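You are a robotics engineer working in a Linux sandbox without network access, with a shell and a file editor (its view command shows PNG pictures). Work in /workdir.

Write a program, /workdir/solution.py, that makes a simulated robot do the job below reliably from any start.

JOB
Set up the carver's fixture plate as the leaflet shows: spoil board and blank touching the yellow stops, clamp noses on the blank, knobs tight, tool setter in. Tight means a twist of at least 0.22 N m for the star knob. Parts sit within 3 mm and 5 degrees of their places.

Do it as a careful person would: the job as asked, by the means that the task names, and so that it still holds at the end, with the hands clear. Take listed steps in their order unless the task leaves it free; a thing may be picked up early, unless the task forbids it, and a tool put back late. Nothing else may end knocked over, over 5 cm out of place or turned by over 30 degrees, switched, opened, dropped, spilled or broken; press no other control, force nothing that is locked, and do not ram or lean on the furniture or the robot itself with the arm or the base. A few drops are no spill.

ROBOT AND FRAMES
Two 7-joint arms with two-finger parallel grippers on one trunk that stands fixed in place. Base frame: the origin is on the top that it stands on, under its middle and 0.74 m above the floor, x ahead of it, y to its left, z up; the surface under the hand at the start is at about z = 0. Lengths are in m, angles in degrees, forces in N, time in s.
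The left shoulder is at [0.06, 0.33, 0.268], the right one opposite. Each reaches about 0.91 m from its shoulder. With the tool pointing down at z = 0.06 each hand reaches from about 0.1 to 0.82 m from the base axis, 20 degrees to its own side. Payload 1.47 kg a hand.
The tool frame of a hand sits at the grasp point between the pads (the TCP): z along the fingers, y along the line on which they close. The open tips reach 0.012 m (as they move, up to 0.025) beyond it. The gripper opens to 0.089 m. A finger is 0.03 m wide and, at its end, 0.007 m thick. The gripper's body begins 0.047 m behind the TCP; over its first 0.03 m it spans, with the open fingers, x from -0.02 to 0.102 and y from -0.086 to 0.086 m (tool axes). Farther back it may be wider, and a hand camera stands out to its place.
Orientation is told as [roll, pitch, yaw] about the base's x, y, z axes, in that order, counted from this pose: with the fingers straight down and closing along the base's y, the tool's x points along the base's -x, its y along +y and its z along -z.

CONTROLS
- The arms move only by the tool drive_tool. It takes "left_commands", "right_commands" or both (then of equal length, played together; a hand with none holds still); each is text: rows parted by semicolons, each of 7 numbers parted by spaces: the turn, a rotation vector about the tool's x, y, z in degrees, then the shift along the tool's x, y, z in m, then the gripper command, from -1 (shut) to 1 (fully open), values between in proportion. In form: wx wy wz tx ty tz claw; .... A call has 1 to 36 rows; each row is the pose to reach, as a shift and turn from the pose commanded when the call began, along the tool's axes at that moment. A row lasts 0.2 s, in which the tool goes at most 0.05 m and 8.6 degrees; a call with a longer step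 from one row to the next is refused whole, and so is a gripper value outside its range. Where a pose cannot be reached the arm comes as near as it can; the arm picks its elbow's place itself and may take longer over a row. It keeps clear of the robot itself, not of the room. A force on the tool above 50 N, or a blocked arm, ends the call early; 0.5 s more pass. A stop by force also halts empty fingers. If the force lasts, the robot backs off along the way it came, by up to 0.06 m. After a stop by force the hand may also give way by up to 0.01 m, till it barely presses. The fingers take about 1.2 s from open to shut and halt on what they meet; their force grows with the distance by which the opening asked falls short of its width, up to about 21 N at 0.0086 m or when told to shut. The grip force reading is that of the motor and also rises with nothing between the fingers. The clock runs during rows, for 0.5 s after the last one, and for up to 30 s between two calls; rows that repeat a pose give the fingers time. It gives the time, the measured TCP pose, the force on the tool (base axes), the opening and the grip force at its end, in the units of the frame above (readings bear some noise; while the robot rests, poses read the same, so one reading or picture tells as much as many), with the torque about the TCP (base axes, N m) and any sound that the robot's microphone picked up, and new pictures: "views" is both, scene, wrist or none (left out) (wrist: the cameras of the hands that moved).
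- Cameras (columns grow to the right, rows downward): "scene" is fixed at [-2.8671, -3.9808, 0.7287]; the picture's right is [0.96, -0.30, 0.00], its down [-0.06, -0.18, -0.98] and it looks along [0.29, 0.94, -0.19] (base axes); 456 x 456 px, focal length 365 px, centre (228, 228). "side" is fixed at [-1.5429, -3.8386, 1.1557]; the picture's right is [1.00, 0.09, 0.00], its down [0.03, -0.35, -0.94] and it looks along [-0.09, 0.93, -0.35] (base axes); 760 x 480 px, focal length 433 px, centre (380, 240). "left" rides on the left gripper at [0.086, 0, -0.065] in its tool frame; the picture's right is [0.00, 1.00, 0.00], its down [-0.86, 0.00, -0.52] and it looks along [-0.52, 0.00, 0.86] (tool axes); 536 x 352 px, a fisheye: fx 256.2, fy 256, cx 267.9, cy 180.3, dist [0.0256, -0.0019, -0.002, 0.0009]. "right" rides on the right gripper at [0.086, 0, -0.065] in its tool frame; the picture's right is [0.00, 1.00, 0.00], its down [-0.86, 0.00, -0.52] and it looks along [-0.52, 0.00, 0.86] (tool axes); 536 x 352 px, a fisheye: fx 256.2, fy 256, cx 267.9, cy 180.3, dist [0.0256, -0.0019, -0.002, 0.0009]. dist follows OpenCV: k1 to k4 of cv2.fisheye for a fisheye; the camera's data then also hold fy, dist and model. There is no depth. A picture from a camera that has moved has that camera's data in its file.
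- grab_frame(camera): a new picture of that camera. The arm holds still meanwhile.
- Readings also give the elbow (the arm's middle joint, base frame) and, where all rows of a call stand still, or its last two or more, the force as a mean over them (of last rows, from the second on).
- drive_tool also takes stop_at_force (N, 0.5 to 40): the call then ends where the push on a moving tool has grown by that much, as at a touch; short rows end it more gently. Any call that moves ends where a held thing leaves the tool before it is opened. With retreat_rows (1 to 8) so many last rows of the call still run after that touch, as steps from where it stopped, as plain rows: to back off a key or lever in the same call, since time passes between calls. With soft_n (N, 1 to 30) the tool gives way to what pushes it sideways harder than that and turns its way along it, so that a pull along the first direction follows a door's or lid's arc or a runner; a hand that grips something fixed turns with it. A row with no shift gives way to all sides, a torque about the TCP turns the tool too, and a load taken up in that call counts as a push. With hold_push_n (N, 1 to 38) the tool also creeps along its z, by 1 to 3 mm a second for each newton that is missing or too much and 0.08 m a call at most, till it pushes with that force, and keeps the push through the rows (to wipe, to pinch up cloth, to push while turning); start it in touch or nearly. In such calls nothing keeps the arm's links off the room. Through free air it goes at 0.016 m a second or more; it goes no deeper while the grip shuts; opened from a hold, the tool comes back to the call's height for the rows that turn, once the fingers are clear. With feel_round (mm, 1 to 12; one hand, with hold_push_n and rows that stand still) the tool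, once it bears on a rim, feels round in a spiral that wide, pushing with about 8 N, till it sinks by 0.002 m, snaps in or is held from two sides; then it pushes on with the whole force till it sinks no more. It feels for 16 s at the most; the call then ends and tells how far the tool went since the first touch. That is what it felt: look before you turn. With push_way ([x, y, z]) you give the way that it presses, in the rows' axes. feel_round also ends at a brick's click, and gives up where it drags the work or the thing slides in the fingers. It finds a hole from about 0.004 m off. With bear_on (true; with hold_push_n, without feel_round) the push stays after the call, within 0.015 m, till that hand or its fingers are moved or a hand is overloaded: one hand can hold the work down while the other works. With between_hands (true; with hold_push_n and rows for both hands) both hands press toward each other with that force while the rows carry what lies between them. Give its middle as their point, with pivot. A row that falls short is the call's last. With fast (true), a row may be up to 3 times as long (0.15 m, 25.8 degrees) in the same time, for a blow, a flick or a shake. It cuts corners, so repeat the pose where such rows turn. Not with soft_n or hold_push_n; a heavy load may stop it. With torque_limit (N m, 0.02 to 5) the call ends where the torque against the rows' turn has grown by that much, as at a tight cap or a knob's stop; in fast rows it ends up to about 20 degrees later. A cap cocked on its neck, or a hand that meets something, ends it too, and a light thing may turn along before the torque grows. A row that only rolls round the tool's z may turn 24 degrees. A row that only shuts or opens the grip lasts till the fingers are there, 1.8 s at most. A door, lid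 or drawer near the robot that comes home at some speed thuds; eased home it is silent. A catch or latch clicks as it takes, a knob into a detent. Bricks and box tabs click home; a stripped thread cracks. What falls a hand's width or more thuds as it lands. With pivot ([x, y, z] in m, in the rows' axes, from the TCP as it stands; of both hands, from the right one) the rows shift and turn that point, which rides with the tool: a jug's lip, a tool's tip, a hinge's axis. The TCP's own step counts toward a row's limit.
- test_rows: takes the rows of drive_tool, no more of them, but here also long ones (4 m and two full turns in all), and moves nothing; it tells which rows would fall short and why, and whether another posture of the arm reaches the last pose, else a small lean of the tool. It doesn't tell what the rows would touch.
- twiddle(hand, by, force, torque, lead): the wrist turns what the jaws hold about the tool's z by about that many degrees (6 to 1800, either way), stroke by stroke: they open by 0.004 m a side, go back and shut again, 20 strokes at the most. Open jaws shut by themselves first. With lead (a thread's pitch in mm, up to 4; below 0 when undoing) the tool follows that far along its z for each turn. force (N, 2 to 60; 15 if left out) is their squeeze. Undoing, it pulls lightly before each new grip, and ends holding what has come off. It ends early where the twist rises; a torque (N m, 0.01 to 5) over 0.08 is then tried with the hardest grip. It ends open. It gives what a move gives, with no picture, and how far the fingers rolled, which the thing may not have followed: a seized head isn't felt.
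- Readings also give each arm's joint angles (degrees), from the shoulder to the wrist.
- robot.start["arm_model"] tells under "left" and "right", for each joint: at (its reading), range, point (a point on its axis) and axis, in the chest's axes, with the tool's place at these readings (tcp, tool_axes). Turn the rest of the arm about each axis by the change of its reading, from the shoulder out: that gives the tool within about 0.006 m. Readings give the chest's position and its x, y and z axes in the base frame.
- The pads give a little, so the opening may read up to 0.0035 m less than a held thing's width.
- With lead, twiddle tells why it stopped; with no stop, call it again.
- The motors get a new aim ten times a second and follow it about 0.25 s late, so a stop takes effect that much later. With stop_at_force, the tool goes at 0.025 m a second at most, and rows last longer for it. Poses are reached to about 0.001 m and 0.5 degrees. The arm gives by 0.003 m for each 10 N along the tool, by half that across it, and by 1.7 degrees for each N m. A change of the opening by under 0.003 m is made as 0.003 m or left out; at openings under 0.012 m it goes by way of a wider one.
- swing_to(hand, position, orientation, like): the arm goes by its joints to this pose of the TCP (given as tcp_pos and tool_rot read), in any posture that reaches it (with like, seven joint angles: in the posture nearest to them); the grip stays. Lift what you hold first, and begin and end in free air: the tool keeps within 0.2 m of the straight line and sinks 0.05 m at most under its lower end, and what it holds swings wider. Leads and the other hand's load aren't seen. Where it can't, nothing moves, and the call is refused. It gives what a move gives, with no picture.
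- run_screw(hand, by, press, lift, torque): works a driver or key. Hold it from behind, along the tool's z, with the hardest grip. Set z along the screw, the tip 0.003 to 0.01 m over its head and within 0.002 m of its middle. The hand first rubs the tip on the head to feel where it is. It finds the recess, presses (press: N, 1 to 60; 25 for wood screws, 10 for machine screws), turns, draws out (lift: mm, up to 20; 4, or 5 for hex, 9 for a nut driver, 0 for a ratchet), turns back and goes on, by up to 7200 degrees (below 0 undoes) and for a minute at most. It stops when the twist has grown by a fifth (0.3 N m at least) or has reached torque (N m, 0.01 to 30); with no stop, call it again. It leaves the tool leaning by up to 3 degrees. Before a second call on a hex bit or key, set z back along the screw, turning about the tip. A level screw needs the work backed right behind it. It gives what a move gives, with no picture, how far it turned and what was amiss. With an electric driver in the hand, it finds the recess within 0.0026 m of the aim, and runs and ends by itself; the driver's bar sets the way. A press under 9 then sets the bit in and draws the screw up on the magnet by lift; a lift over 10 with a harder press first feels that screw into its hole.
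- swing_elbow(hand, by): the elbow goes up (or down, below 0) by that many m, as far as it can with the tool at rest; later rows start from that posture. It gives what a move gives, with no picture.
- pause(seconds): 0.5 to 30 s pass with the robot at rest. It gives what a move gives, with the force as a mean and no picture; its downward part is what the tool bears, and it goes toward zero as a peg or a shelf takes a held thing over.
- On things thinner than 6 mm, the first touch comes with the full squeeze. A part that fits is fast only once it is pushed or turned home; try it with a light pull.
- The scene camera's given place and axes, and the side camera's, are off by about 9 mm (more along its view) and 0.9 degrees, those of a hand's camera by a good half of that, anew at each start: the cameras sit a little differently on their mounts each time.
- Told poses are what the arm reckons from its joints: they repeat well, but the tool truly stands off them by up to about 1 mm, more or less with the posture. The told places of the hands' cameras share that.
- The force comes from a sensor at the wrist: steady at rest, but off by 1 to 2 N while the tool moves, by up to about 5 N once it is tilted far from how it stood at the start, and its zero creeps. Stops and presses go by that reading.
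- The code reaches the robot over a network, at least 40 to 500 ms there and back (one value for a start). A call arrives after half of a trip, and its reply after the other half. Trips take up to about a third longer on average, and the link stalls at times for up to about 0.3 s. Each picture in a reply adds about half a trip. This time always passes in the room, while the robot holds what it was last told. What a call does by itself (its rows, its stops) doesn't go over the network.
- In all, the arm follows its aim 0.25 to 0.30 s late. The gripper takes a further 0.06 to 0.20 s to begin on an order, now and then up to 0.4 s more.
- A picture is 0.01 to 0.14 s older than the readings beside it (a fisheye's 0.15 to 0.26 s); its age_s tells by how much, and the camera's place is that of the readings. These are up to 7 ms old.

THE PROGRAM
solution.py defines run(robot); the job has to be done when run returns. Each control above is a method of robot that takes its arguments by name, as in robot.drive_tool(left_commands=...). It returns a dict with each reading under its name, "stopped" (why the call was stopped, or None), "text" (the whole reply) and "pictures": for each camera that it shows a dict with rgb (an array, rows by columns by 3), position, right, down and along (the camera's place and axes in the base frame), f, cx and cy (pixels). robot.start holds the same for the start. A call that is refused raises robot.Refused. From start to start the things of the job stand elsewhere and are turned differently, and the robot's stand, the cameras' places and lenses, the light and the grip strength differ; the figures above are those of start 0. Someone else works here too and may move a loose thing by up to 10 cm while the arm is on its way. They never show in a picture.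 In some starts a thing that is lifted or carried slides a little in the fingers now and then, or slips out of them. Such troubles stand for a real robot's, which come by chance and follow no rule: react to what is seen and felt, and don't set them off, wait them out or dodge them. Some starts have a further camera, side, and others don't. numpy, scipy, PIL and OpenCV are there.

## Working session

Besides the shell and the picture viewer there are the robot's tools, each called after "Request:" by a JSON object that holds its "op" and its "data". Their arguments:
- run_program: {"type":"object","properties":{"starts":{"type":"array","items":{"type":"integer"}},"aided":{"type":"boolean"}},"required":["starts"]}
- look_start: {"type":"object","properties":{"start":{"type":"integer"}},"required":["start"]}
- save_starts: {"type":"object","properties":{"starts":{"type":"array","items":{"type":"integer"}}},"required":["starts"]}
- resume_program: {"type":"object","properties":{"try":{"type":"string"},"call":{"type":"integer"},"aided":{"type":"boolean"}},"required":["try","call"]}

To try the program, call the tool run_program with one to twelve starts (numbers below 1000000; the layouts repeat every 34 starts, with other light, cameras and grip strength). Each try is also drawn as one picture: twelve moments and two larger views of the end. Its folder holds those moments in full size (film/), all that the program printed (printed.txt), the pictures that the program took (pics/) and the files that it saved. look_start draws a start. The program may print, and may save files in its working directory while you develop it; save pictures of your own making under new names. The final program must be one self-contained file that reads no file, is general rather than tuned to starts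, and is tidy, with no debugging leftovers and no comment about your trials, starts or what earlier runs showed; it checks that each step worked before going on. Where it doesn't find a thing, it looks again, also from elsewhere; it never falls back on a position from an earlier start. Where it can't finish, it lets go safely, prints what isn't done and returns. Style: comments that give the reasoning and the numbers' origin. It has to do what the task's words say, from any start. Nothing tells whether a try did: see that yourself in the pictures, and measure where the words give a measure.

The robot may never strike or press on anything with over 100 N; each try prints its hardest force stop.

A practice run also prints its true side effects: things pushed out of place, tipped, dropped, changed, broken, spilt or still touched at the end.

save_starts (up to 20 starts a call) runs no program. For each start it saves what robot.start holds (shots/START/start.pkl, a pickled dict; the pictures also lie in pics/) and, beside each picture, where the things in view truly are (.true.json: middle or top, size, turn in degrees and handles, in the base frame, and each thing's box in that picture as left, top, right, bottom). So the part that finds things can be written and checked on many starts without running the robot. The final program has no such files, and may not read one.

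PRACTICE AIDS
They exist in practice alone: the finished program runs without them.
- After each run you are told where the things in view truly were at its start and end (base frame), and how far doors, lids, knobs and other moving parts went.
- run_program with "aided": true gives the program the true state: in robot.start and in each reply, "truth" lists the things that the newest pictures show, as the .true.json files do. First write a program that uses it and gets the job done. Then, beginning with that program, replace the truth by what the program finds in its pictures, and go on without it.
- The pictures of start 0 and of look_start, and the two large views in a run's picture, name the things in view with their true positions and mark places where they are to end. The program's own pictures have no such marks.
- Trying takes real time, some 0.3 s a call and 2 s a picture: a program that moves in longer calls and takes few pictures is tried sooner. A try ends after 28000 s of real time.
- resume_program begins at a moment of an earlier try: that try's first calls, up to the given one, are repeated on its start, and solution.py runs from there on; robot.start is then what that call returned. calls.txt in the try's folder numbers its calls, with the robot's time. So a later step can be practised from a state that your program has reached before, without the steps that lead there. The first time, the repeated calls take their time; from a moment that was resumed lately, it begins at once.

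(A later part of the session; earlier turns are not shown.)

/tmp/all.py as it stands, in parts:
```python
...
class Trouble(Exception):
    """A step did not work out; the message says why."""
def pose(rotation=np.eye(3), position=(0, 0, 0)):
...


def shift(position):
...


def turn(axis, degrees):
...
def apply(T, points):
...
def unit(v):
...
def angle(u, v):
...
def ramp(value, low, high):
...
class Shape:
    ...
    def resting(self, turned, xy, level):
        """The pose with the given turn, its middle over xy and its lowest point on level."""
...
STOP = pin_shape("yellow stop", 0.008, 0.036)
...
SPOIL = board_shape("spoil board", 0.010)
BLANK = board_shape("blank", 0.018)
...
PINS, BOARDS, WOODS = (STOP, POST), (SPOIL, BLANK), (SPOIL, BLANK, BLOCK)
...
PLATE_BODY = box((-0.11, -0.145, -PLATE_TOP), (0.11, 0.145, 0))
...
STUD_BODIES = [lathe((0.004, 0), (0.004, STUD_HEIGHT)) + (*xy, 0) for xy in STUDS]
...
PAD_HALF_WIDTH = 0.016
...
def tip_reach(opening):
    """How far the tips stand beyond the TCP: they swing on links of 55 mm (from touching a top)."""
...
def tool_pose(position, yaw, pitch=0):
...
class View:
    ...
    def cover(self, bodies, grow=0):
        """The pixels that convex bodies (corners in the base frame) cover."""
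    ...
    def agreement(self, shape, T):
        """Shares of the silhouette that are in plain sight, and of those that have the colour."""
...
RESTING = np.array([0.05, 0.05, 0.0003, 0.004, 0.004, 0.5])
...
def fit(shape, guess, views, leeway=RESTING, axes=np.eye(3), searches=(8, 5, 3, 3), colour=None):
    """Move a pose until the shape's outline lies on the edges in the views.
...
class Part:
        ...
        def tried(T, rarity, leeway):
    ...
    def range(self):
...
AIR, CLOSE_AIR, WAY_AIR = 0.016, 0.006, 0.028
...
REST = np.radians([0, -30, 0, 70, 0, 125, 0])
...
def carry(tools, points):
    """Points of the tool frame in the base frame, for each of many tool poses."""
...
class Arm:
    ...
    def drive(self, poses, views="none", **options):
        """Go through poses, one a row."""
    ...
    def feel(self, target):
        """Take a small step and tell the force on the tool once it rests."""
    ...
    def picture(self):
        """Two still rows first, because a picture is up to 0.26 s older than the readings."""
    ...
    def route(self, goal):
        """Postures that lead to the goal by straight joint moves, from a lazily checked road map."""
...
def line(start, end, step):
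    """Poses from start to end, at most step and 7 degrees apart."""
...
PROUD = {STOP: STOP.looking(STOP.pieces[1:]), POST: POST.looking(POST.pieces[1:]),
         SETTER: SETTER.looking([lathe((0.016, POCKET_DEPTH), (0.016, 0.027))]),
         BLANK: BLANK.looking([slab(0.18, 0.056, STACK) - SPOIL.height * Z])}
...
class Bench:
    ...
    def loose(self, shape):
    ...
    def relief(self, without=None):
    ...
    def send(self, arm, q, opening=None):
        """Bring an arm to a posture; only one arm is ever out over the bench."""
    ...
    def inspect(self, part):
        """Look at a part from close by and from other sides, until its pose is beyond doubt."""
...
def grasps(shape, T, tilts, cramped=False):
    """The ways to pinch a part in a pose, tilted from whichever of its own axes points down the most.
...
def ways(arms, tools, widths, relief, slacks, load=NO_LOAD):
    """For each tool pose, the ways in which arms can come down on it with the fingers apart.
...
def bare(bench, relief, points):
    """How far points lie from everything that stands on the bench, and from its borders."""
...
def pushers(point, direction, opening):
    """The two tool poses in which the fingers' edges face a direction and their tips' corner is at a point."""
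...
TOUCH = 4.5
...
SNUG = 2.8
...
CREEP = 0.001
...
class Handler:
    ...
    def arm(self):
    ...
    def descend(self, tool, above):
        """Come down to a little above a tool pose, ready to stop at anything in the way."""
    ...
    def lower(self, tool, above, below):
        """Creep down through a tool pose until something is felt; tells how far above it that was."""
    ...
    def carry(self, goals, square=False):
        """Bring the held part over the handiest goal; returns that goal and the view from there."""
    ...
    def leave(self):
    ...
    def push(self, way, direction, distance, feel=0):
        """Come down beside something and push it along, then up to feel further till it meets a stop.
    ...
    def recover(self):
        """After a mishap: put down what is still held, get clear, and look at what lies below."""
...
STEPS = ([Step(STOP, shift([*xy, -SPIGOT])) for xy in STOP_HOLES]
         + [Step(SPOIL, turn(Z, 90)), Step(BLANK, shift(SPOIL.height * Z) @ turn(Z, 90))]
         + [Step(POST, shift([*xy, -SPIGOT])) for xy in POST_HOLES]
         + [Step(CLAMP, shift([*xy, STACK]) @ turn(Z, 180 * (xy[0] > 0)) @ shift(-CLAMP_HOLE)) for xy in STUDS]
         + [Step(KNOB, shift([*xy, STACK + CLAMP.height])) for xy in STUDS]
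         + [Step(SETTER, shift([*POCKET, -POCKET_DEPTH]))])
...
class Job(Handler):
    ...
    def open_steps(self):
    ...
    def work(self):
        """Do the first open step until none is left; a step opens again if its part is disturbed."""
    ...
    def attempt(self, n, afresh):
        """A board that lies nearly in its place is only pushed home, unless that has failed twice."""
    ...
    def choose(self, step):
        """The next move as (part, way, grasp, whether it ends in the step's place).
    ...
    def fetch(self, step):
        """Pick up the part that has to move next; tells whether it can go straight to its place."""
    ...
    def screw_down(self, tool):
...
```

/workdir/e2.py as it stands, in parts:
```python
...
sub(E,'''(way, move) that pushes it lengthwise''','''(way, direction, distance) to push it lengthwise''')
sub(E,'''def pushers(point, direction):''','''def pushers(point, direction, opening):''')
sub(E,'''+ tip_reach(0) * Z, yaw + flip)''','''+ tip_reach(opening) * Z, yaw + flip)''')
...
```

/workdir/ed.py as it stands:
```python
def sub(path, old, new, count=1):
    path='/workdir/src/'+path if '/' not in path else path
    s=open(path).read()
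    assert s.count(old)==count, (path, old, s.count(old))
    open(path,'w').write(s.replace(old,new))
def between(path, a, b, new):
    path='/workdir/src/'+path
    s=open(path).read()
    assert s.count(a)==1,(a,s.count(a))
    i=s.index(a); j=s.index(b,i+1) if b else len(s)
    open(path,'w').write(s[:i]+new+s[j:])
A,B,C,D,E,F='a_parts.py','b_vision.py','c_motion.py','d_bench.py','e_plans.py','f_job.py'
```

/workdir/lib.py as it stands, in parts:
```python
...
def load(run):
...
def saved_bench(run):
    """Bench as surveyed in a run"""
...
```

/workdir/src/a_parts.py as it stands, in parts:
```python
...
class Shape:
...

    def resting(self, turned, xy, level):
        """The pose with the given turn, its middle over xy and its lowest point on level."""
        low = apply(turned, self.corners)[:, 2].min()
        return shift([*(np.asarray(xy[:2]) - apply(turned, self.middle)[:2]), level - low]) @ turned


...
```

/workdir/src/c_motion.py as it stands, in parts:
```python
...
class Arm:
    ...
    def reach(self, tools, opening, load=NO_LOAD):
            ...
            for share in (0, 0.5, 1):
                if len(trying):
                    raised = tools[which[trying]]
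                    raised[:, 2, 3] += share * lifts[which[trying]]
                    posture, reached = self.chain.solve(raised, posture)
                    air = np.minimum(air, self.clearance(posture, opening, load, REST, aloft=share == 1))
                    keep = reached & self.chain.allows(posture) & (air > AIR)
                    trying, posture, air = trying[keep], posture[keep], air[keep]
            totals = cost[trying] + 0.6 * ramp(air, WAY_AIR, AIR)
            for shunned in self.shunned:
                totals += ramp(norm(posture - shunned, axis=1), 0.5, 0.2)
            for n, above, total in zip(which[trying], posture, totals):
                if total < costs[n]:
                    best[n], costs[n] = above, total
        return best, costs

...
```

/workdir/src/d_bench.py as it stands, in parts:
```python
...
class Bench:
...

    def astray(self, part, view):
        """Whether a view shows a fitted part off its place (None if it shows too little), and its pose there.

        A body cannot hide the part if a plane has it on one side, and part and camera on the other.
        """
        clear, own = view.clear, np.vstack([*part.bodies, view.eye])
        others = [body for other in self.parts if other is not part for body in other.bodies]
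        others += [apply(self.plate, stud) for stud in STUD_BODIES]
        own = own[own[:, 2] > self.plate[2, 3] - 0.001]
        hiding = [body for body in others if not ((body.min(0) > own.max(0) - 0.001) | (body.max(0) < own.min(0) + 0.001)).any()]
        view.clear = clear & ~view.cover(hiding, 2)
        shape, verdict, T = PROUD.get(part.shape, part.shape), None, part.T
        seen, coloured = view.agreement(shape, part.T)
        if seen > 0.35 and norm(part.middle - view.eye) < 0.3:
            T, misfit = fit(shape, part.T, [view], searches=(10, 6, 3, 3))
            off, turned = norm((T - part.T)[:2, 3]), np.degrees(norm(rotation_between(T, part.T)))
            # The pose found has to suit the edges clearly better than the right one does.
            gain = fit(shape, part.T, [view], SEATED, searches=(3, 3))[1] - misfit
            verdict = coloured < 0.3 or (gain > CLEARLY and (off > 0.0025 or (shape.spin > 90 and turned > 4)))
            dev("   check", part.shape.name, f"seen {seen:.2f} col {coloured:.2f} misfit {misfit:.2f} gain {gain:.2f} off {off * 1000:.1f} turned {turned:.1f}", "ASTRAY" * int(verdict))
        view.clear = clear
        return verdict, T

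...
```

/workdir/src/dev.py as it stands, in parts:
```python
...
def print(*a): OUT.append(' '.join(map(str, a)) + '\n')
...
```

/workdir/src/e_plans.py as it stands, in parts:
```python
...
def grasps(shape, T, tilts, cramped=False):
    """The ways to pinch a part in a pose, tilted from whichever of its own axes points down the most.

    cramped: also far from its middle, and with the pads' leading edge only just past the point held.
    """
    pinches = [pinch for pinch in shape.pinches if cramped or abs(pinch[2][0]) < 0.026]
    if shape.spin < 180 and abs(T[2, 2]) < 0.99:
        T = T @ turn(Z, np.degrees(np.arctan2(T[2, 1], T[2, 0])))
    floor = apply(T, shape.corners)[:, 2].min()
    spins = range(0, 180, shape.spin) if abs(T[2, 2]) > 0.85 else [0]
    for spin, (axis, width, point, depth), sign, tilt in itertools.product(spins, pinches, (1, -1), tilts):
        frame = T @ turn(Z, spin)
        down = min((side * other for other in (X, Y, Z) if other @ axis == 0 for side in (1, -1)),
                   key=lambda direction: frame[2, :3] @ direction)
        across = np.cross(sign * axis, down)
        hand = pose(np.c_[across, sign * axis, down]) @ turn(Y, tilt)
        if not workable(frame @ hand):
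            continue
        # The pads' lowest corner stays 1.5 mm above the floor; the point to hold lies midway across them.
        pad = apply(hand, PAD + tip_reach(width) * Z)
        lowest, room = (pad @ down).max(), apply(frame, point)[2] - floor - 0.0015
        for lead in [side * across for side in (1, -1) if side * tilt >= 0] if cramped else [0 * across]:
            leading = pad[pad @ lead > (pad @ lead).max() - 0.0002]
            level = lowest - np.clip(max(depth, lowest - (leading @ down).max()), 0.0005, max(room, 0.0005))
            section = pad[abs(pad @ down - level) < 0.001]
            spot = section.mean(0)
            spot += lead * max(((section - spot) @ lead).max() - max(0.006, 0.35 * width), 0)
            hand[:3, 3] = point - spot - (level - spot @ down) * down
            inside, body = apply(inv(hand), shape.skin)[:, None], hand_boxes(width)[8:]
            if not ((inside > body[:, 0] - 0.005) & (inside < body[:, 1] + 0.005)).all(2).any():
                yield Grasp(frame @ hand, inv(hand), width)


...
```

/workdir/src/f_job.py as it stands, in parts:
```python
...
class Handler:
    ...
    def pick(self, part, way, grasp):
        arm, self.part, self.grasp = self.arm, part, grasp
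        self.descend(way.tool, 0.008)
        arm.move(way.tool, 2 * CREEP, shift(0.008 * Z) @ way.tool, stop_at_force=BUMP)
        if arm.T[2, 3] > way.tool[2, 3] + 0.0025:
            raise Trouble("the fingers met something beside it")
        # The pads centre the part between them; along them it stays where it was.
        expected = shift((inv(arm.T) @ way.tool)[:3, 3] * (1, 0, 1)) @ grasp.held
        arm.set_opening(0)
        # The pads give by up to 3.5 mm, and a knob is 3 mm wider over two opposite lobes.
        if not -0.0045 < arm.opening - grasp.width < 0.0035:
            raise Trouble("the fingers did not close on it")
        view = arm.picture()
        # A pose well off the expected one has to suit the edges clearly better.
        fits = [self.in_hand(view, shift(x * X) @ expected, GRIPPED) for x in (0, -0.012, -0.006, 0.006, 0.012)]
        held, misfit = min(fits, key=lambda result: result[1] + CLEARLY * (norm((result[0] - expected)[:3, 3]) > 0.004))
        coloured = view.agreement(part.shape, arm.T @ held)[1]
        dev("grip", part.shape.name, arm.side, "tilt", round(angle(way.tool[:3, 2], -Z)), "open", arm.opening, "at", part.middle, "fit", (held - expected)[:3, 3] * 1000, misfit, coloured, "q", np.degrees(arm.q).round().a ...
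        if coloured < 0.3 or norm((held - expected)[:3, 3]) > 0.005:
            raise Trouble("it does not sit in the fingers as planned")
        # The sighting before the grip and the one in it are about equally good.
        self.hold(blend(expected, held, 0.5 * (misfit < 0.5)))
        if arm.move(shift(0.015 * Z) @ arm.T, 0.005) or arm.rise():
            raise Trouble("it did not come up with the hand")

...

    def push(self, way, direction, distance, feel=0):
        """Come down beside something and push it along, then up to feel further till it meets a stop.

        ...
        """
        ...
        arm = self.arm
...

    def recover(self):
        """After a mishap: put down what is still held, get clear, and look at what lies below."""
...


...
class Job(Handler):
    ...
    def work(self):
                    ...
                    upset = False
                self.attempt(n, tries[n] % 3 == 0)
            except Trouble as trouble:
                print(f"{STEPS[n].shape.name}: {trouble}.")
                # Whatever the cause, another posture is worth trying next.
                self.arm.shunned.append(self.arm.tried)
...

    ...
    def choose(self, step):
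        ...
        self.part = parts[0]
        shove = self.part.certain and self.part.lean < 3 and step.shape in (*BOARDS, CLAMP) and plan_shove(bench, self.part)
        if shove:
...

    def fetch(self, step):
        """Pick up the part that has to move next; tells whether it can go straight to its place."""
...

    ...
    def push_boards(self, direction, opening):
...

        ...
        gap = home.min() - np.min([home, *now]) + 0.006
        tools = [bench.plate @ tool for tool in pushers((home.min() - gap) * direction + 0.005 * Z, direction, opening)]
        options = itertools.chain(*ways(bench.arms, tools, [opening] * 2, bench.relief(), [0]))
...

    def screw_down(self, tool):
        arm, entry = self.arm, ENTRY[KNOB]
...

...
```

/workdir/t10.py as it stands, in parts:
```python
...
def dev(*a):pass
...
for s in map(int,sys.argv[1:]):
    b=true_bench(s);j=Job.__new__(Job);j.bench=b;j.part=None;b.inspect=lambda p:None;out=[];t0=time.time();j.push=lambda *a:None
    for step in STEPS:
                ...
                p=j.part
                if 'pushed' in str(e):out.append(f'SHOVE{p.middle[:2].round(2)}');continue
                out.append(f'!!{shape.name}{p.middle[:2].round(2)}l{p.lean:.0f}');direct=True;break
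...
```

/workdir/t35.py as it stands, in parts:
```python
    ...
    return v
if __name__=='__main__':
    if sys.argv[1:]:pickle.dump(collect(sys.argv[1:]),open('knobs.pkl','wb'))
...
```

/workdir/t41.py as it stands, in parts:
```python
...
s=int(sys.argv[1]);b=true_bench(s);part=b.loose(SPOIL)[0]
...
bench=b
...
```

View /workdir/v/p.png

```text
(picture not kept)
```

```bash
cd /workdir && sed -n 1,290p src/b_vision.py
```

```text
# --------------------------------------------------------------------------------------- seeing

ANY = "any colour"


def sample(image, uv):
    uv = uv.astype(np.float32)
    flat = uv.reshape(len(uv), -1, 2)
    out = cv2.remap(image, flat[..., 0], flat[..., 1], cv2.INTER_LINEAR, borderMode=cv2.BORDER_REPLICATE)
    return out.reshape(uv.shape[:-1] + image.shape[2:])


def chroma(rgb):
    """Log ratios red/green and green/blue, which shade leaves alone, and log brightness."""
    log = np.log(cv2.GaussianBlur(rgb.astype(np.float32), (0, 0), 0.8) + 3)
    return log[..., 0] - log[..., 1], log[..., 1] - log[..., 2], log[..., 1]


def bench_tint(rgb):
    """The bench's colour ratios in a wide view, which cancel the camera's colour cast.

    Nearly all of such a view is grey or the yellower bench, so the two are split on green/blue.
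    """
    a, b, light = chroma(rgb)
    pale = (abs(a - 0.1) < 0.3) & (abs(b - 0.12) < 0.33) & (light > np.log(60))
    a, b = a[pale], b[pale]
    split = np.percentile(b, [5, 95]).mean()
    for _ in range(6):
        split = (np.median(b[b > split]) + np.median(b[b <= split])) / 2
    return np.median(a[b > split]), np.median(b[b > split])


class View:
    """A hand camera's picture, with the pose of the tool that it rode on."""

    def __init__(self, picture, side, tool, mount, tint):
        self.rgb = np.asarray(picture["rgb"])
        self.focal = np.array([picture["f"], picture.get("fy", picture["f"])])
        self.centre = np.array([picture["cx"], picture["cy"]])
        self.dist = np.asarray(picture["dist"])
        self.side, self.tool = side, tool
        self.set_mount(mount)
        a, b, self.light = chroma(self.rgb)
        self.a, self.b = a - tint[0], b - tint[1]
        self.colour = np.dstack([a, b, 0.6 * self.light])
        # Blur mixes light linearly, so edges are located in gamma-free values.
        self.linear = cv2.GaussianBlur((self.rgb.astype(np.float32) / 255) ** 2.2, (0, 0), 0.5)
        # The lens draws a circle of about 280 px; outside it the picture is black.
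        v, u = np.indices(self.a.shape)
        self.framed = np.hypot(u - self.centre[0], v - self.centre[1]) < 1.03 * self.focal[0]
        self.framed[:2] = self.framed[-2:] = self.framed[:, :2] = self.framed[:, -2:] = False
        self.clear = self.framed.copy()
        self.on_bench = self.framed.copy()
        self.painted = {}
        self.masks = {}

    def set_mount(self, mount):
        self.T = self.tool @ mount
        self.eye = self.T[:3, 3]

    def local(self, points):
        return (np.asarray(points) - self.eye) @ self.T[:3, :3]

    def lens(self, local):
        r = np.hypot(local[..., 0], local[..., 1]) + 1e-12
        theta = np.minimum(np.arctan2(r, local[..., 2]), 1.6)
        bent = theta * np.polyval([*self.dist[::-1], 1], theta ** 2)
        return self.centre + self.focal * local[..., :2] * (bent / r)[..., None]

    def project(self, points):
        return self.lens(self.local(points))

    def ground(self, uv, level):
        """Where the rays through pixels meet a level plane; rays that miss it end far away."""
        d = (np.asarray(uv) - self.centre) / self.focal
        bent = theta = norm(d, axis=-1, keepdims=True) + 1e-12
        for _ in range(4):
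            theta = bent / np.polyval([*self.dist[::-1], 1], theta ** 2)
        ray = np.concatenate([d / bent * np.sin(theta), np.cos(theta)], -1) @ self.T[:3, :3].T
        return self.eye + ray * (level - self.eye[2]) / np.minimum(ray[..., 2:], -1e-3)

    def at(self, mask, uv):
        """A mask's values at pixels, False outside the picture."""
        u, v = np.round(uv[..., 0]).astype(int), np.round(uv[..., 1]).astype(int)
        inside = (u >= 0) & (u < mask.shape[1]) & (v >= 0) & (v < mask.shape[0])
        return inside & mask[v * inside, u * inside]

    def cover(self, bodies, grow=0):
        """The pixels that convex bodies (corners in the base frame) cover."""
        mask = np.zeros(self.a.shape, np.uint8)
        for corners in bodies:
            local = self.local(corners)
            if local[:, 2].max() < 0.005:
                continue
            local[:, 2] = np.maximum(local[:, 2], 0.005)
            rim = local[cv2.convexHull((local[:, :2] / local[:, 2:]).astype(np.float32), returnPoints=False)[:, 0]]
            # Straight edges bend in a fisheye, so each is drawn in pieces.
            t = np.linspace(0, 1, 2 + 60 // len(rim), endpoint=False)[:, None]
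            rim = (rim[:, None] * (1 - t) + np.roll(rim, -1, 0)[:, None] * t).reshape(-1, 3)
            cv2.fillPoly(mask, [np.round(self.lens(rim) * 8).astype(np.int32)], 1, shift=3)
        return cv2.dilate(mask, disc(grow)) > 0

    def mask(self, shape):
        """How much each pixel looks like the shape's colour, from 0 to 1.

        The limits lie between the parts' typical ratios against the bench: yellow (0.2, 1.4),
        red (1.3, -0.1), blue (-0.6, -0.8), green (-0.85, 0.35), wood (0.2, 0.1), any grey
        (-0.1, -0.25). They lean toward grey because glare pales the colours.
        """
        shape = shape.kind
        if shape not in self.masks:
            a, b = self.a, self.b
            if shape is STOP:
                m = ramp(b - 0.6 * np.maximum(a, 0), 0.3, 0.55) * ramp(a, -0.35, -0.2) * ramp(a, 0.7, 0.5)
            elif shape is POST:
                m = ramp(a - 0.8 * b, 0.35, 0.6) * ramp(a, 0.22, 0.38)
            elif shape is CLAMP:
                m = ramp(-a - b, 0.55, 0.8) * ramp(-b, 0.33, 0.45)
            elif shape is SETTER:
                m = ramp(b - a, 0.08, 0.28) * ramp(-a, 0.1, 0.24)
            elif shape is KNOB:
                m = self.knob_mask()
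            else:
                m = ramp(a - 0.25 * b, 0.05, 0.11) * ramp(a, 0.5, 0.38) * ramp(b, 0.55, 0.42)
            self.masks[shape] = m.astype(np.float32)
        return self.masks[shape]

    def knob_mask(self):
        """A knob is colourless and darker than what lies round it; in glare only a little darker.

        Its sides take the bench's tint, but are 1.7 darker (log units) where shadows are 1.1 at most.
        """
        small = cv2.resize(self.light, None, fx=0.25, fy=0.25, interpolation=cv2.INTER_AREA)
        around = cv2.morphologyEx(small, cv2.MORPH_CLOSE, np.ones((25, 25), np.uint8))
        darker = cv2.resize(around, self.light.shape[::-1]) - self.light
        grey = ramp(np.hypot(self.a + 0.09, self.b + 0.25), 0.26, 0.16)
        on_bench = ramp(darker, 0.12, 0.3) * ramp(-self.b, 0.09, 0.17) * self.on_bench
        side = ramp(darker, 1.15, 1.45) * ramp(np.hypot(self.a + 0.03, self.b + 0.08), 0.2, 0.12)
        return np.maximum(grey * np.maximum(ramp(darker, 0.55, 0.85), on_bench), side)

    def wood_kind(self, patch):
        """Against the bench round it, the blank is 0.0 yellower and 0.5 darker (log units),
        the spoil board 0.06 and 0.25, the block 0.19 and 0.05."""
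        around = (cv2.dilate(patch.astype(np.uint8), disc(14)) > 0) & self.clear & (abs(self.a) < 0.06) & (abs(self.b) < 0.12)
        tone = np.median(self.b[patch])
        if around.sum() > 50:
            darker = np.percentile(self.light[around], 70) - np.median(self.light[patch])
            tone += 0.08 * (0.38 - darker) - np.median(self.b[around])
        return BLANK if tone < 0.028 else SPOIL if tone < 0.135 else BLOCK

    def edges(self, shape, uv, normal, search):
        """How far along each outward normal the shape's colour ends (px), and where it does.

        In place of a shape, DARK asks for the end of a dark patch and ANY for any change of colour.
        """
        steps = np.arange(-search - 3, search + 3.1, 0.5)
        along = uv[:, None] + normal[:, None] * steps[:, None]
        image = self.colour if shape is ANY else -self.light / 0.6 if shape is DARK else self.mask(shape)
        total = np.cumsum(sample(image, along), 1)
        k = np.arange(6, len(steps) - 6)
        drop = (total[:, k - 1] - total[:, k - 5] - total[:, k + 4] + total[:, k]) / 4
        if shape is ANY:
            change = norm(drop, axis=2)
            drop = (change == maximum_filter1d(change, 7, axis=1)) * change / (change + 0.08)
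        best = (drop - 0.15 * abs(steps[k]) / search).argmax(1)
        offset, found = steps[k][best], drop[np.arange(len(uv)), best] > 0.5
        # The true edge lies where the colour is half way from the inside's to the outside's.
        for _ in range(2):
            across = offset[:, None] + np.linspace(-2.5, 2.5, 11)
            colours = sample(self.linear, uv[:, None] + normal[:, None] * across[..., None])
            span = colours[:, :1] - colours[:, -1:]
            share = ((colours - colours[:, -1:]) * span).sum(2) / ((span ** 2).sum(2) + 1e-9)
            share = np.clip(share, 0, 1)
            offset = offset + np.clip(0.5 * (share.sum(1) - 0.5) - 2.5, -1, 1)
        return offset, found

    def outline(self, shape, T):
        """Points (part frame) on the visible outline, their pixels and their outward normals."""
        local = [self.local(apply(T, piece)) for piece in shape.pieces]
        flat = [self.focal * p[:, :2] / np.maximum(p[:, 2:], 0.01) for p in local]
        hulls = [cv2.convexHull(p.astype(np.float32), returnPoints=False)[:, 0] for p in flat]
        rims = [p[hull] for p, hull in zip(flat, hulls)]
        sides = [np.roll(rim, -1, 0) - rim for rim in rims]
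        points, ahead = [], []
        for n, (piece, hull) in enumerate(zip(shape.pieces, hulls)):
            ends = np.r_[0, np.cumsum(norm(sides[n], axis=1))]
            spots = np.arange(0.5, ends[-1], max(1.5, ends[-1] / 250))
            i = np.searchsorted(ends, spots) - 1
            t = ((spots - ends[i]) / (ends[i + 1] - ends[i]))[:, None]
            spot, free = rims[n][i] + t * sides[n][i], np.ones(len(i), bool)
            for m in set(range(len(rims))) - {n}:
                outward = unit(sides[m])[:, ::-1] * (1, -1)
                free &= ((spot[:, None] - rims[m]) * outward).sum(2).max(1) > 0.7
            start, end = piece[hull[i]], piece[np.roll(hull, -1)[i]]
            points.append((start + t * (end - start))[free])
            ahead.append((start + t * (end - start) + 0.0005 * unit(end - start))[free])
        points = np.vstack(points)
        uv = self.project(apply(T, points))
        normal = unit(self.project(apply(T, np.vstack(ahead))) - uv)[:, ::-1] * (1, -1)
        seen = self.at(self.usable(shape), uv)
        return points[seen], uv[seen], normal[seen]

    def usable(self, shape):
        """Pixels that are neither hidden nor painted in the shape's colour."""
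        return self.clear & ~self.painted[shape.kind] if shape.kind in self.painted else self.clear

    def silhouette(self, shape, T):
        """The shape's own colour as a small 0/1 picture, and that picture's top left pixel."""
        rims = [self.project(apply(T, piece)) for piece in shape.pieces]
        if shape.radius > 0.08:
            rims = [self.project(apply(T, shape.skin[::7]))]
        origin = np.floor(np.vstack(rims).min(0)).astype(int)
        size = np.ceil(np.vstack(rims).max(0)).astype(int) - origin + 1
        image = np.zeros(size[::-1], np.float32)
        sight = unit(self.eye - apply(T, shape.middle))
        marks = [self.project(apply(T, c)) for c, facing in shape.marks if sight @ T[:3, :3] @ facing > 0.15]
        for value, group in ((1, rims), (0, marks)):
            for rim in group:
                cv2.fillConvexPoly(image, cv2.convexHull(np.round((rim - origin) * 8).astype(np.int32)), value, shift=3)
        return image, origin

    def agreement(self, shape, T):
        """Shares of the silhouette that are in plain sight, and of those that have the colour."""
        image, origin = self.silhouette(shape, T)
        uv = np.argwhere(image > 0)[:, ::-1] + origin
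        uv = uv[self.at(self.usable(shape), uv)]
        return len(uv) / max(image.sum(), 1), self.mask(shape)[uv[:, 1], uv[:, 0]].mean() if len(uv) else 0.0


# How far a pose may stray from its first guess: shifts along, then turns (radians) about x, y, z.
RESTING = np.array([0.05, 0.05, 0.0003, 0.004, 0.004, 0.5])
ANYHOW = np.array([0.05, 0.05, 0.006, 0.3, 0.3, 0.5])


def fit(shape, guess, views, leeway=RESTING, axes=np.eye(3), searches=(8, 5, 3, 3), colour=None):
    """Move a pose until the shape's outline lies on the edges in the views.

    Returns the pose and its misfit: 0 if every outline point has an edge on it, 1 if none has
    one within 1.5 px. Blur fattens or thins a shape, so each view gets an outline width of its
    own; all but the last may also slip a little, as the arm's error differs with its posture.
    """
    T, state = guess, np.zeros(6 + 3 * len(views))
    pivot = apply(guess, shape.middle)
    prior = np.r_[leeway, [0.3, 0.4, 0.4] * (len(views) - 1), 0.3, 0.01, 0.01] ** -2.0
    for search in (*searches, None):
        rows, gaps, total = [], [], 0
        for n, view in enumerate(views):
            points, uv, normal = view.outline(shape, T)
            if len(points) < 8:
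                continue
            own = np.kron(np.eye(len(views))[n], np.c_[np.ones(len(uv)), normal])
            offset, found = view.edges(colour or shape, uv + normal * (own @ state[6:])[:, None], normal, search or 3)
            total += len(points)
            world = apply(T, points)
            moves = [*axes.T, *(np.cross(axis, world - apply(T, shape.middle)) for axis in axes.T)]
            slopes = [((view.project(world + 1e-5 * move) - uv) * normal).sum(1) / 1e-5 for move in moves]
            rows.append(np.c_[np.transpose(slopes), own][found])
            gaps.append(offset[found])
        if not rows:
            return T, 1.0
        rows, gaps = np.vstack(rows), np.concatenate(gaps)
        if search is None:
            return T, 1 - np.maximum(1 - (gaps / 1.5) ** 2, 0).sum() / total
        step = np.zeros(len(state))
        for scale in (search, search / 2, search / 4, search / 5):
            # Neighbouring edge points err together, so each counts as if it were good to 1 px only.
            weight = 1 / (1 + ((gaps - rows @ step) / scale) ** 2) ** 2
            step = np.linalg.solve(rows.T * weight @ rows + np.diag(prior), rows.T @ (weight * gaps) - prior * state)
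        state += step
        T = (shift(pivot + axes @ state[:3]) @ pose(Rotation.from_rotvec(axes @ state[3:6]).as_matrix())
             @ shift(-pivot) @ guess)


def blobs(mask, least):
    """(pixels, middle) of each patch of a mask that is at least so large, the largest first."""
    count, labels, stats, middles = cv2.connectedComponentsWithStats(mask.astype(np.uint8))
    order = 1 + np.argsort(-stats[1:, cv2.CC_STAT_AREA])
    return [(labels == k, middles[k]) for k in order if stats[k, cv2.CC_STAT_AREA] >= least]


def guess_poses(view, shape, patch, levels):
    """The few resting poses that best account for a patch of colour, each with its rarity."""
    pixels = np.argwhere(patch)[:, ::-1]
    low, high, middle = pixels.min(0), pixels.max(0), pixels.mean(0)
    rim = int(1.3 * shape.radius * view.focal[0] / norm(view.ground(middle, max(levels)) - view.eye)) + 4
    # A covered pixel counts +1 if it belongs to the patch, -1 if it has another colour, 0 if hidden.
    evidence = np.where(patch, 1, np.minimum(2 * view.mask(shape) - 1, 0)) * view.usable(shape)
    evidence = np.pad(evidence.astype(np.float32), rim)[low[1]:high[1] + 2 * rim + 1, low[0]:high[0] + 2 * rim + 1]
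    scored = []
    for level, (turned, yaws, rarity) in itertools.product(levels, shape.rests):
```

```bash
cd /workdir && export OMP_NUM_THREADS=1; cat > t47.py <<'E'
from lib import *
b=saved_bench('017_start27');a=b.arms[0];a.q=np.radians([139.4, -40.3, 2.9, 168.3, -15.9, 77.2, -29.4]);a.opening=.0718
for st,p in zip(STEPS,b.loose(STOP)):p.place=st.place;p.T=b.plate@st.place
p=b.loose(BLANK)[0];p.T=BLANK.resting(turn(Z,120),(.56,-.381),0)
j=Job.__new__(Job);j.bench=b;j.part=None
sp=b.loose(SPOIL)[0];T0=sp.T
for k in range(8):
    sp.T=shift(np.r_[np.random.normal(0,.001,2),0])@T0
    p,way,g,direct=j.choose(STEPS[3]);print(p.shape.name,way.arm.side,np.degrees(way.posture).round(),way.cost,direct)
    try:print(np.degrees(a.route(way.posture if way.arm is a else REST)).round())
    except Trouble as e:print(e)
    a.shunned.append(way.posture)
E
python3 t47.py
```

```text
spoil board left [143. -41.  -1. 169. -18.  78. -28.] 0.9132084523877417 False
[[143. -41.  -1. 169. -18.  78. -28.]]
spoil board left [124. -43.  20. 169.  -6.  76. -39.] 0.9841357391722821 False
[[124. -43.  20. 169.  -6.  76. -39.]]
spoil board left [ 34. -39.  -2. 168.  16.  77.  28.] 1.0743028540119863 False
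[[ 34. -39.  -2. 168.  16.  77.  28.]]
spoil board left [164. -44. -23. 168. -29.  84. -16.] 1.1164933175955707 False
[[164. -44. -23. 168. -29.  84. -16.]]
spoil board left [ 10. -41.  23. 166.  28.  83.  15.] 1.2931395528793197 False
[[ 10. -41.  23. 166.  28.  83.  15.]]
spoil board right [68. 28.  3. 99. 29. 69. 54.] 1.1581366025653559 False
[[137. -54.   8. 169.   7.  65. -26.]
 [125. -45.  -2. 124.  -1. 100. -44.]
 [116. -45.  -6. 117.  -5. 109. -35.]
 [  0. -30.   0.  70.   0. 125.   0.]]
spoil board right [67. 27.  3. 99. 28. 68. 54.] 1.1071538252136586 False
[[143. -48.  -6. 118. -11. 114. -38.]
 [  0. -30.   0.  70.   0. 125.   0.]]
spoil board right [68. 27.  3. 99. 29. 68. 54.] 1.1263003234070945 False
[[129. -36.   9. 122.   5.  93. -37.]
 [110. -47.  -2. 107.   1. 121. -16.]
 [  0. -30.   0.  70.   0. 125.   0.]]
```

```bash
cd /workdir && export OMP_NUM_THREADS=1; cat > t48.py <<'E'
# replay a run's calls through the present program: python3 t48.py run upto ; stops at first divergence or at call upto
from lib import *
import lib
class Stop(Exception):pass
class Replay:
    class Refused(Exception):pass
    def __init__(s,log,upto):s.log=log;s.i=0;s.start=log[0][2];s.upto=upto
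    def __getattr__(s,name):
        def f(**kw):
            s.i+=1
            if s.i>=min(s.upto,len(s.log)):raise Stop(f'end at {s.i}')
            n,k,r=s.log[s.i]
            if n!=name or set(k)!=set(kw):raise Stop(f'diverged at {s.i}: {name} {list(kw)} vs {n} {list(k)}')
            if isinstance(r,str):raise s.Refused(r)
            return r
        return f
def replay(run,upto,quiet=True):
    log=load(run);r=Replay(log,upto);j=Job(r)
    if quiet:lib.dev=lambda *a:None
    try:j.work()
    except Stop as e:print(e)
    except Trouble as e:print('gave up',e)
    return j,log
if __name__=='__main__':
    j,log=replay(sys.argv[1],int(sys.argv[2]))
    b=j.bench
    for p in b.parts:print(p.shape.name,p.middle,round(p.lean),'yaw %.0f'%np.degrees(np.arctan2(p.T[1,0],p.T[0,0])),round(p.misfit,2),'fitted'*(p.place is not None))
    for a in b.arms:print(np.degrees(a.tried).round(),[np.degrees(q).round() for q in a.shunned])
E
python3 t48.py 017_start27 240
```

```text
yellow stop: no hand can get at it.
spoil board: it does not sit in the fingers as planned.
spoil board: the left arm finds no free way.
spoil board: the left arm finds no free way.
spoil board: the left arm finds no free way.
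spoil board: the left arm finds no free way.
end at 240
yellow stop [0.2834 0.0962 0.023 ] 0 yaw -0 0.34 fitted
red heel post [0.4304 0.1039 0.0202] 0 yaw -2 0.05 
red heel post [0.5293 0.3426 0.0203] 0 yaw 5 0.08 
post block [0.4031 0.2735 0.0096] 0 yaw 90 0.13 
blank [ 0.5598 -0.3814  0.008 ] 0 yaw 120 0.14 
yellow stop [ 0.3193 -0.052   0.023 ] 0 yaw -0 0.15 fitted
red heel post [0.201  0.202  0.0197] 0 yaw -0 0.09 
spoil board [0.0677 0.1959 0.0043] 0 yaw 2 0.2 
yellow stop [0.3195 0.048  0.023 ] 0 yaw -0 0.16 fitted
strap clamp [ 0.2279 -0.2286  0.0047] 0 yaw 135 0.1 
strap clamp [ 0.3113 -0.2539  0.005 ] 0 yaw -107 0.11 
strap clamp [ 0.4442 -0.3946  0.005 ] 0 yaw 170 0.1 
tool setter [ 0.3728 -0.3408  0.0155] 0 yaw 5 0.16 
star knob [ 0.233  -0.4992  0.0113] 0 yaw 69 0.14 
star knob [ 0.2873 -0.4028  0.0111] 0 yaw 72 0.07 
star knob [ 0.2115 -0.3582  0.0113] 0 yaw 22 0.08 
[ -95.   30. -112.  161.   -7.   81.  143.] [array([ 35., -39.,  -2., 167.,  16.,  77.,  28.]), array([-100.,   38., -105.,  162.,   -1.,   81.,  136.]), array([ -95.,   30., -112.,  161.,   -7.,   81.,  143.]), array([-100.,   38., -105.,  162.,   -1.,   81.,  136.]), array([ -95.,   30., -112.,  161.,   -7.,   81.,  143.])]
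[  0. -30.   0.  70.   0. 125.   0.] [array([ 65.,  25.,  -7., 102.,   4.,  54.,  86.])]
```

```bash
cd /workdir && sed -n 290,385p src/b_vision.py
```

```text
    for level, (turned, yaws, rarity) in itertools.product(levels, shape.rests):
        for yaw in yaws:
            rest = turn(Z, yaw) @ turned
            height = apply(shape.resting(rest, (0, 0), level), shape.middle)[2]
            image, origin = view.silhouette(shape, shape.resting(rest, view.ground(middle, height), level))
            if (np.array(image.shape) <= evidence.shape).all():
                _, score, _, corner = cv2.minMaxLoc(cv2.matchTemplate(evidence, image, cv2.TM_CCORR))
                spot = view.ground(middle + low - rim + corner - origin, height)
                scored.append((score * (1 - rarity), shape.resting(rest, spot, level), rarity + 0.1 * (level > min(levels))))
    scored.sort(key=lambda guess: -guess[0])
    guesses = []
    for score, T, rarity in scored:
        fresh = all(norm(rotation_between(T, other)) > 0.5 or abs(T[2, 3] - other[2, 3]) > 0.005 for other, _ in guesses)
        # The upright pose is always tried, as it is by far the likeliest.
        first_upright = T[2, 2] > 0.9 and not any(other[2, 2] > 0.9 for other, _ in guesses)
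        if score > 0 and (first_upright or (fresh and len(guesses) < 4 and score > 0.8 * scored[0][0])):
            guesses.append((T, rarity))
    return guesses


def hole_doubt(view, T):
    """A clamp's outline is nearly the same both ways round; the dark hole tells its nose end."""
    if abs(T[2, 2]) < 0.7:
        return 0.0
    face = lathe((0.002, 0.01 * (T[2, 2] > 0)))
    hole, other = (view.project(apply(T, face + sign * CLAMP_HOLE)) for sign in (1, -1))
    blue = view.light + np.log(view.mask(CLAMP) + 0.3)
    return 0.3 * ramp(sample(blue, hole).mean() - sample(blue, other).mean(), -0.1, 0.2)


class Part:
    """One thing on the bench, in the pose that best suits the views that show it.

    held: its pose in the tool frame while it is in a hand; place: its pose on the plate once fitted.
    """

    def __init__(self, shape, guesses, views):
        self.shape, self.held, self.place, self.handled = shape, None, None, False
        self.settle(guesses, views)

    def settle(self, guesses, views):
        def tried(T, rarity, leeway):
            T, misfit = fit(self.shape, T, views, leeway)
            doubt = hole_doubt(views[-1], T) if self.shape is CLAMP else 0
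            return misfit + rarity + doubt, misfit, T, rarity

        results = sorted((tried(T, rarity, RESTING) for T, rarity in guesses), key=lambda result: result[0])
        self.guesses = [(T, rarity) for _, _, T, rarity in results]
        if results[0][1] > 0.25 and spread(views, apply(results[0][2], self.shape.middle)) > 25:
            # It may lean on something, which only views from different sides can tell.
            results += [tried(T, rarity + 0.13, ANYHOW) for T, rarity in self.guesses[:3]]
        _, self.misfit, self.T, _ = min(results, key=lambda result: result[0])
        self.views = views

    def take_in(self, sighting):
        """Weigh a new sighting together with the earlier views that bear it out."""
        earlier = [view for view in self.views if sighting.shown_in(view)]
        earlier.sort(key=lambda view: -norm(view.eye - sighting.middle))
        kept = self.guesses[:1] if earlier and self.shape is sighting.shape else []
        self.shape = sighting.shape
        self.settle(sighting.guesses + kept, earlier[-2:] + sighting.views)

    def shown_in(self, view):
        seen, coloured = view.agreement(self.shape, self.T)
        return seen > 0.6 and coloured > 0.55

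    @property
    def middle(self):
        return apply(self.T, self.shape.middle)

    @property
    def range(self):
        return min((norm(self.middle - view.eye) for view in self.views), default=1.0)

    @property
    def certain(self):
        """Seen from close by; anything but a plain upright pose also needs a second view."""
        return self.range < 0.27 and self.misfit < 0.45 and (self.lean < 3 or spread(self.views, self.middle) > 25)

    @property
    def lean(self):
        return angle(self.T[:3, 2], Z)

    @property
    def bodies(self):
        return [apply(self.T, piece) for piece in (*self.shape.pieces, *(corners for corners, _ in self.shape.marks))]


def spread(views, point):
    """The widest angle between the lines on which views see a point."""
    return max(angle(a.eye - point, b.eye - point) for a in views for b in views)


def sight_circle(view, plate, xy, radius, shape):
    """The pixel of the middle of a ring or hole on the plate, or None if its rim isn't all seen."""
    spokes = lathe((1, 0))
```

```bash
cd /workdir && cat > e3.py <<'E'
from ed import *
sub(B,'''        def tried(T, rarity, leeway):
            T, misfit = fit(self.shape, T, views, leeway)
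''','''        def tried(guess, rarity, leeway):
            T, misfit = fit(self.shape, guess, views, leeway)
            # It cannot have sunk into what it lies on.
            T = shift(max(self.shape.lowest(guess) * (leeway is RESTING) - self.shape.lowest(T), 0) * Z) @ T
''')
sub(A,'''    def resting(self, turned, xy, level):
        """The pose with the given turn, its middle over xy and its lowest point on level."""
        low = apply(turned, self.corners)[:, 2].min()
        return shift([*(np.asarray(xy[:2]) - apply(turned, self.middle)[:2]), level - low]) @ turned
''','''    def lowest(self, T):
        return apply(T, self.corners)[:, 2].min()

    def resting(self, turned, xy, level):
        """The pose with the given turn, its middle over xy and its lowest point on level."""
        return shift([*(np.asarray(xy[:2]) - apply(turned, self.middle)[:2]), level - self.lowest(turned)]) @ turned
''')
sub(E,'''    floor = apply(T, shape.corners)[:, 2].min()
''','')
sub(E,'''apply(frame, point)[2] - floor - 0.0015''','''apply(frame, point)[2] - shape.lowest(T) - 0.0015''')
# a second, shorter lead
sub(E,'''        for lead in [side * across for side in (1, -1) if side * tilt >= 0] if cramped else [0 * across]:
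''','''        leads = [(side * across, past) for side in (1, -1) if side * tilt >= 0 for past in {max(0.006, 0.35 * width), shape.least_grip}]
        for lead, past in leads if cramped else [(0 * across, 0)]:
''')
sub(E,'''.max() - max(0.006, 0.35 * width), 0)''','''.max() - past, 0)''')
sub(E,'{max(0.006, 0.35 * width), shape.least_grip}','{max(0.006, 0.35 * width), 0.006 * (point @ lead_axis)}') if 0 else None
sub(E,'''        leads = [(side * across, past) for side in (1, -1) if side * tilt >= 0 for past in {max(0.006, 0.35 * width), shape.least_grip}]
''','''        # Along a lying pin, the pads still have 7 mm of its head when they reach no further than the point.
        pasts = [max(0.006, 0.35 * width)] + [0] * (shape in PINS and abs(across[2]) > 0.5)
        leads = [(side * across, past) for side in (1, -1) if side * tilt >= 0 for past in pasts]
''')
sub(C,'''            totals = cost[trying] + 0.6 * ramp(air, WAY_AIR, AIR)
            for shunned in self.shunned:
                totals += ramp(norm(posture - shunned, axis=1), 0.5, 0.2)
''','''            # A posture in which things went wrong costs more, and is given up after the third time.
            mishaps = ramp(cdist(posture, np.reshape(self.shunned, (-1, 7))), 0.5, 0.2).sum(1)
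            totals = cost[trying] + 0.6 * ramp(air, WAY_AIR, AIR) + np.where(mishaps < 2.5, mishaps, np.inf)
''')
sub(F,'''                self.attempt(n, tries[n] % 3 == 0)
''','''                self.attempt(n, tries[n] % 3 == 0)
                for arm in self.bench.arms if n not in self.open_steps() else ():
                    arm.shunned.clear()
''')
between(E,'def pushers(point',None,'''def plan_drag(bench, part):
    """For a low part with no room for the fingers beside it: (way, move) to drag it into the open by its top."""
    others = bench.relief(without=part)
    body = apply(part.T, part.shape.skin)
    # Anything taller would topple, and the setter has its button on top.
    if np.ptp(body[:, 2]) > 0.028:
        return None
    top = body[body[:, 2] > body[:, 2].max() - 0.001].mean(0)
    tools = [tool_pose(top + tip_reach(0) * Z, yaw) for yaw in range(0, 360, 15)]
    options = sorted(itertools.chain(*ways(bench.arms, tools, [0] * len(tools), others, [0])), key=lambda way: way.cost)
    # A pin is dragged lengthwise only, as it would roll away sideways.
    lengthwise = unit(part.T[:3, 2 * (part.shape in PINS)] * (1, 1, 0))
    for distance, heading in itertools.product((0.03, 0.06, 0.09, 0.12), range(0, 360, 180 if part.shape in PINS else 45)):
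        move = distance * apply(turn(Z, heading), lengthwise)
        path = [shift(share * move) for share in np.linspace(0, 1, 7)]
        # It may graze what it lies beside, but must come no closer to anything.
        gaps = bare(bench, others, carry(np.array(path), body)).min(1)
        if gaps[1:].min() < min(gaps[0], 0.005) or gaps[-1] < 0.002:
            continue
        after = list(grasps(part.shape, path[-1] @ part.T, (0,)))
        if any(ways(bench.arms, [grasp.tool for grasp in after], [grasp.width for grasp in after], others, [0.008])):
            for way in options[:6]:
                if all(ways([way.arm], [T @ way.tool for T in path], [0] * len(path), others, [0])):
                    return way, move
    return None
''')
between(F,'    def push(self, way, direction','    def recover(self):','''    def drag(self, part, way, move):
        """Press on a part's top with the shut fingertips and slide it along."""
        arm = way.arm
        self.bench.send(arm, way.posture, 0)
        self.descend(way.tool, 0.004)
        if self.lower(way.tool, 0.004, 0.004) > -0.0035:
            start = arm.T
            arm.drive(line(start, shift(move) @ start, 0.004), hold_push_n=TOUCH)
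            part.T, part.views = shift(move) @ part.T, []
        self.leave()

''')
between(F,'        shove = self.part.certain','    def fetch(self','''        plan = self.part.certain and plan_drag(bench, self.part)
        if plan:
            dev("drag", self.part.middle, plan[1])
            self.drag(self.part, *plan)
        bench.inspect(self.part)
        raise Trouble("it had to be dragged into the open" if plan else "no hand can get at it")

''')
between(F,'        tools = [bench.plate @ tool for tool in pushers(','    def screw_down(self','''        spot = (home.min() - gap - PAD_HALF_WIDTH) * direction + (0.005 + tip_reach(opening)) * Z
        tools = [bench.plate @ tool_pose(spot, angle(X, direction) + flip) for flip in (0, 180)]
        options = itertools.chain(*ways(bench.arms, tools, [opening] * 2, bench.relief(), [0]))
        way = min(options, key=lambda way: way.cost + (way.arm is not self.arm), default=None)
        if way is None:
            raise Trouble("there is no room to push it up to the stops")
        arm, along = way.arm, bench.plate[:3, :3] @ direction
        bench.send(arm, way.posture, way.opening)
        self.descend(way.tool, 0)
        idle = arm.feel(way.tool)
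        met = arm.move(shift(gap * along) @ way.tool, 3 * CREEP, way.tool, stop_at_force=TOUCH)
        # A stop by force comes late, at some 10 N, so the rest is felt in small steps.
        for further in np.arange(0.4, 6, 0.4) * CREEP:
            met = met or (idle - arm.feel(shift((gap + further) * along) @ way.tool)) @ along > SNUG
        short = gap - (arm.T - way.tool)[:3, 3] @ along
        dev("push", direction, short * 1000, gap * 1000, met)
        arm.move(shift(-0.006 * along) @ arm.T)
        self.leave()
        if not met or short > 0.001:
            raise Trouble("it does not meet the stops")

''')
# parts that hide another one
between(D,'    def astray(self, part, view):','        shape, verdict, T = PROUD','''    def showing(self, part, T, view):
        """A view with all marked that may hide a part in a pose.

        A body cannot hide the part if a plane has it on one side, and part and camera on the other.
        """
        own = np.vstack([apply(T, part.shape.corners), view.eye])
        if part.place is not None:
            own = own[own[:, 2] > self.plate[2, 3] - 0.001]
        others = [body for other in self.parts if other is not part for body in other.bodies]
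        others += [apply(self.plate, body) for body in (PLATE_BODY, *STUD_BODIES)]
        hiding = [body for body in others if not ((body.min(0) > own.max(0) - 0.001) | (body.max(0) < own.min(0) + 0.001)).any()]
        view = copy.copy(view)
        view.clear = view.clear & ~view.cover(hiding, 2)
        return view

    def astray(self, part, view):
        """Whether a view shows a fitted part off its place (None if it shows too little), and its pose there."""
        view = self.showing(part, part.T, view)
''')
sub(D,'''        view.clear = clear
''','')
sub(F,'''        view = arm.picture()
        # A pose well off''','''        view = self.bench.showing(part, arm.T @ expected, arm.picture())
        # A pose well off''')
sub(F,'''        coloured = view.agreement(part.shape, arm.T @ held)[1]
''','''        seen, coloured = view.agreement(part.shape, arm.T @ held)
''')
sub(F,'''        if coloured < 0.3 or norm((held - expected)[:3, 3]) > 0.005:
''','''        if seen < 0.2:
            held = expected
        elif coloured < 0.3 or norm((held - expected)[:3, 3]) > 0.005:
''')
sub(F,'misfit, coloured, "q"','misfit, seen, coloured, "q"')
E
python3 e3.py && sed -i "s/if 'pushed' in str(e):out.append(f'SHOVE/if 'dragged' in str(e):out.append(f'DRAG/; s/j.push=lambda \*a:None/j.drag=lambda p,w,m:setattr(p,'T',shift(m)@p.T)/" t10.py && export OMP_NUM_THREADS=1 && (python3 t10.py $(seq 0 16) > /tmp/a.txt 2>&1 & python3 t10.py $(seq 17 33) > /tmp/b.txt 2>&1; wait; cat /tmp/a.txt /tmp/b.txt)
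```

```text
Traceback (most recent call last):
  File "/workdir/t10.py", line 11, in <module>
    try:p,way,g,direct=j.choose(step)
                       ~~~~~~~~^^^^^^
  File "/tmp/all.py", line 1990, in choose
    plan = plan_move(bench, part, self.goals(step), twist, step.shape is KNOB, step.shape in BOARDS)
  File "/tmp/all.py", line 1652, in plan_move
    options = list(grasps(part.shape, part.T, tilts, cramped))
  File "/tmp/all.py", line 1594, in grasps
    pasts = [max(0.006, 0.35 * width)] + [0] * (shape in PINS and abs(across[2]) > 0.5)
                                         ~~~~^~~~~~~~~~~~~~~~~~~~~~~~~~~~~~~~~~~~~~~~~~
TypeError: can't multiply sequence by non-int of type 'numpy.bool'
Traceback (most recent call last):
  File "/workdir/t10.py", line 11, in <module>
    try:p,way,g,direct=j.choose(step)
                       ~~~~~~~~^^^^^^
  File "/tmp/all.py", line 1990, in choose
    plan = plan_move(bench, part, self.goals(step), twist, step.shape is KNOB, step.shape in BOARDS)
  File "/tmp/all.py", line 1652, in plan_move
    options = list(grasps(part.shape, part.T, tilts, cramped))
  File "/tmp/all.py", line 1594, in grasps
    pasts = [max(0.006, 0.35 * width)] + [0] * (shape in PINS and abs(across[2]) > 0.5)
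                                         ~~~~^~~~~~~~~~~~~~~~~~~~~~~~~~~~~~~~~~~~~~~~~~
TypeError: can't multiply sequence by non-int of type 'numpy.bool'
```

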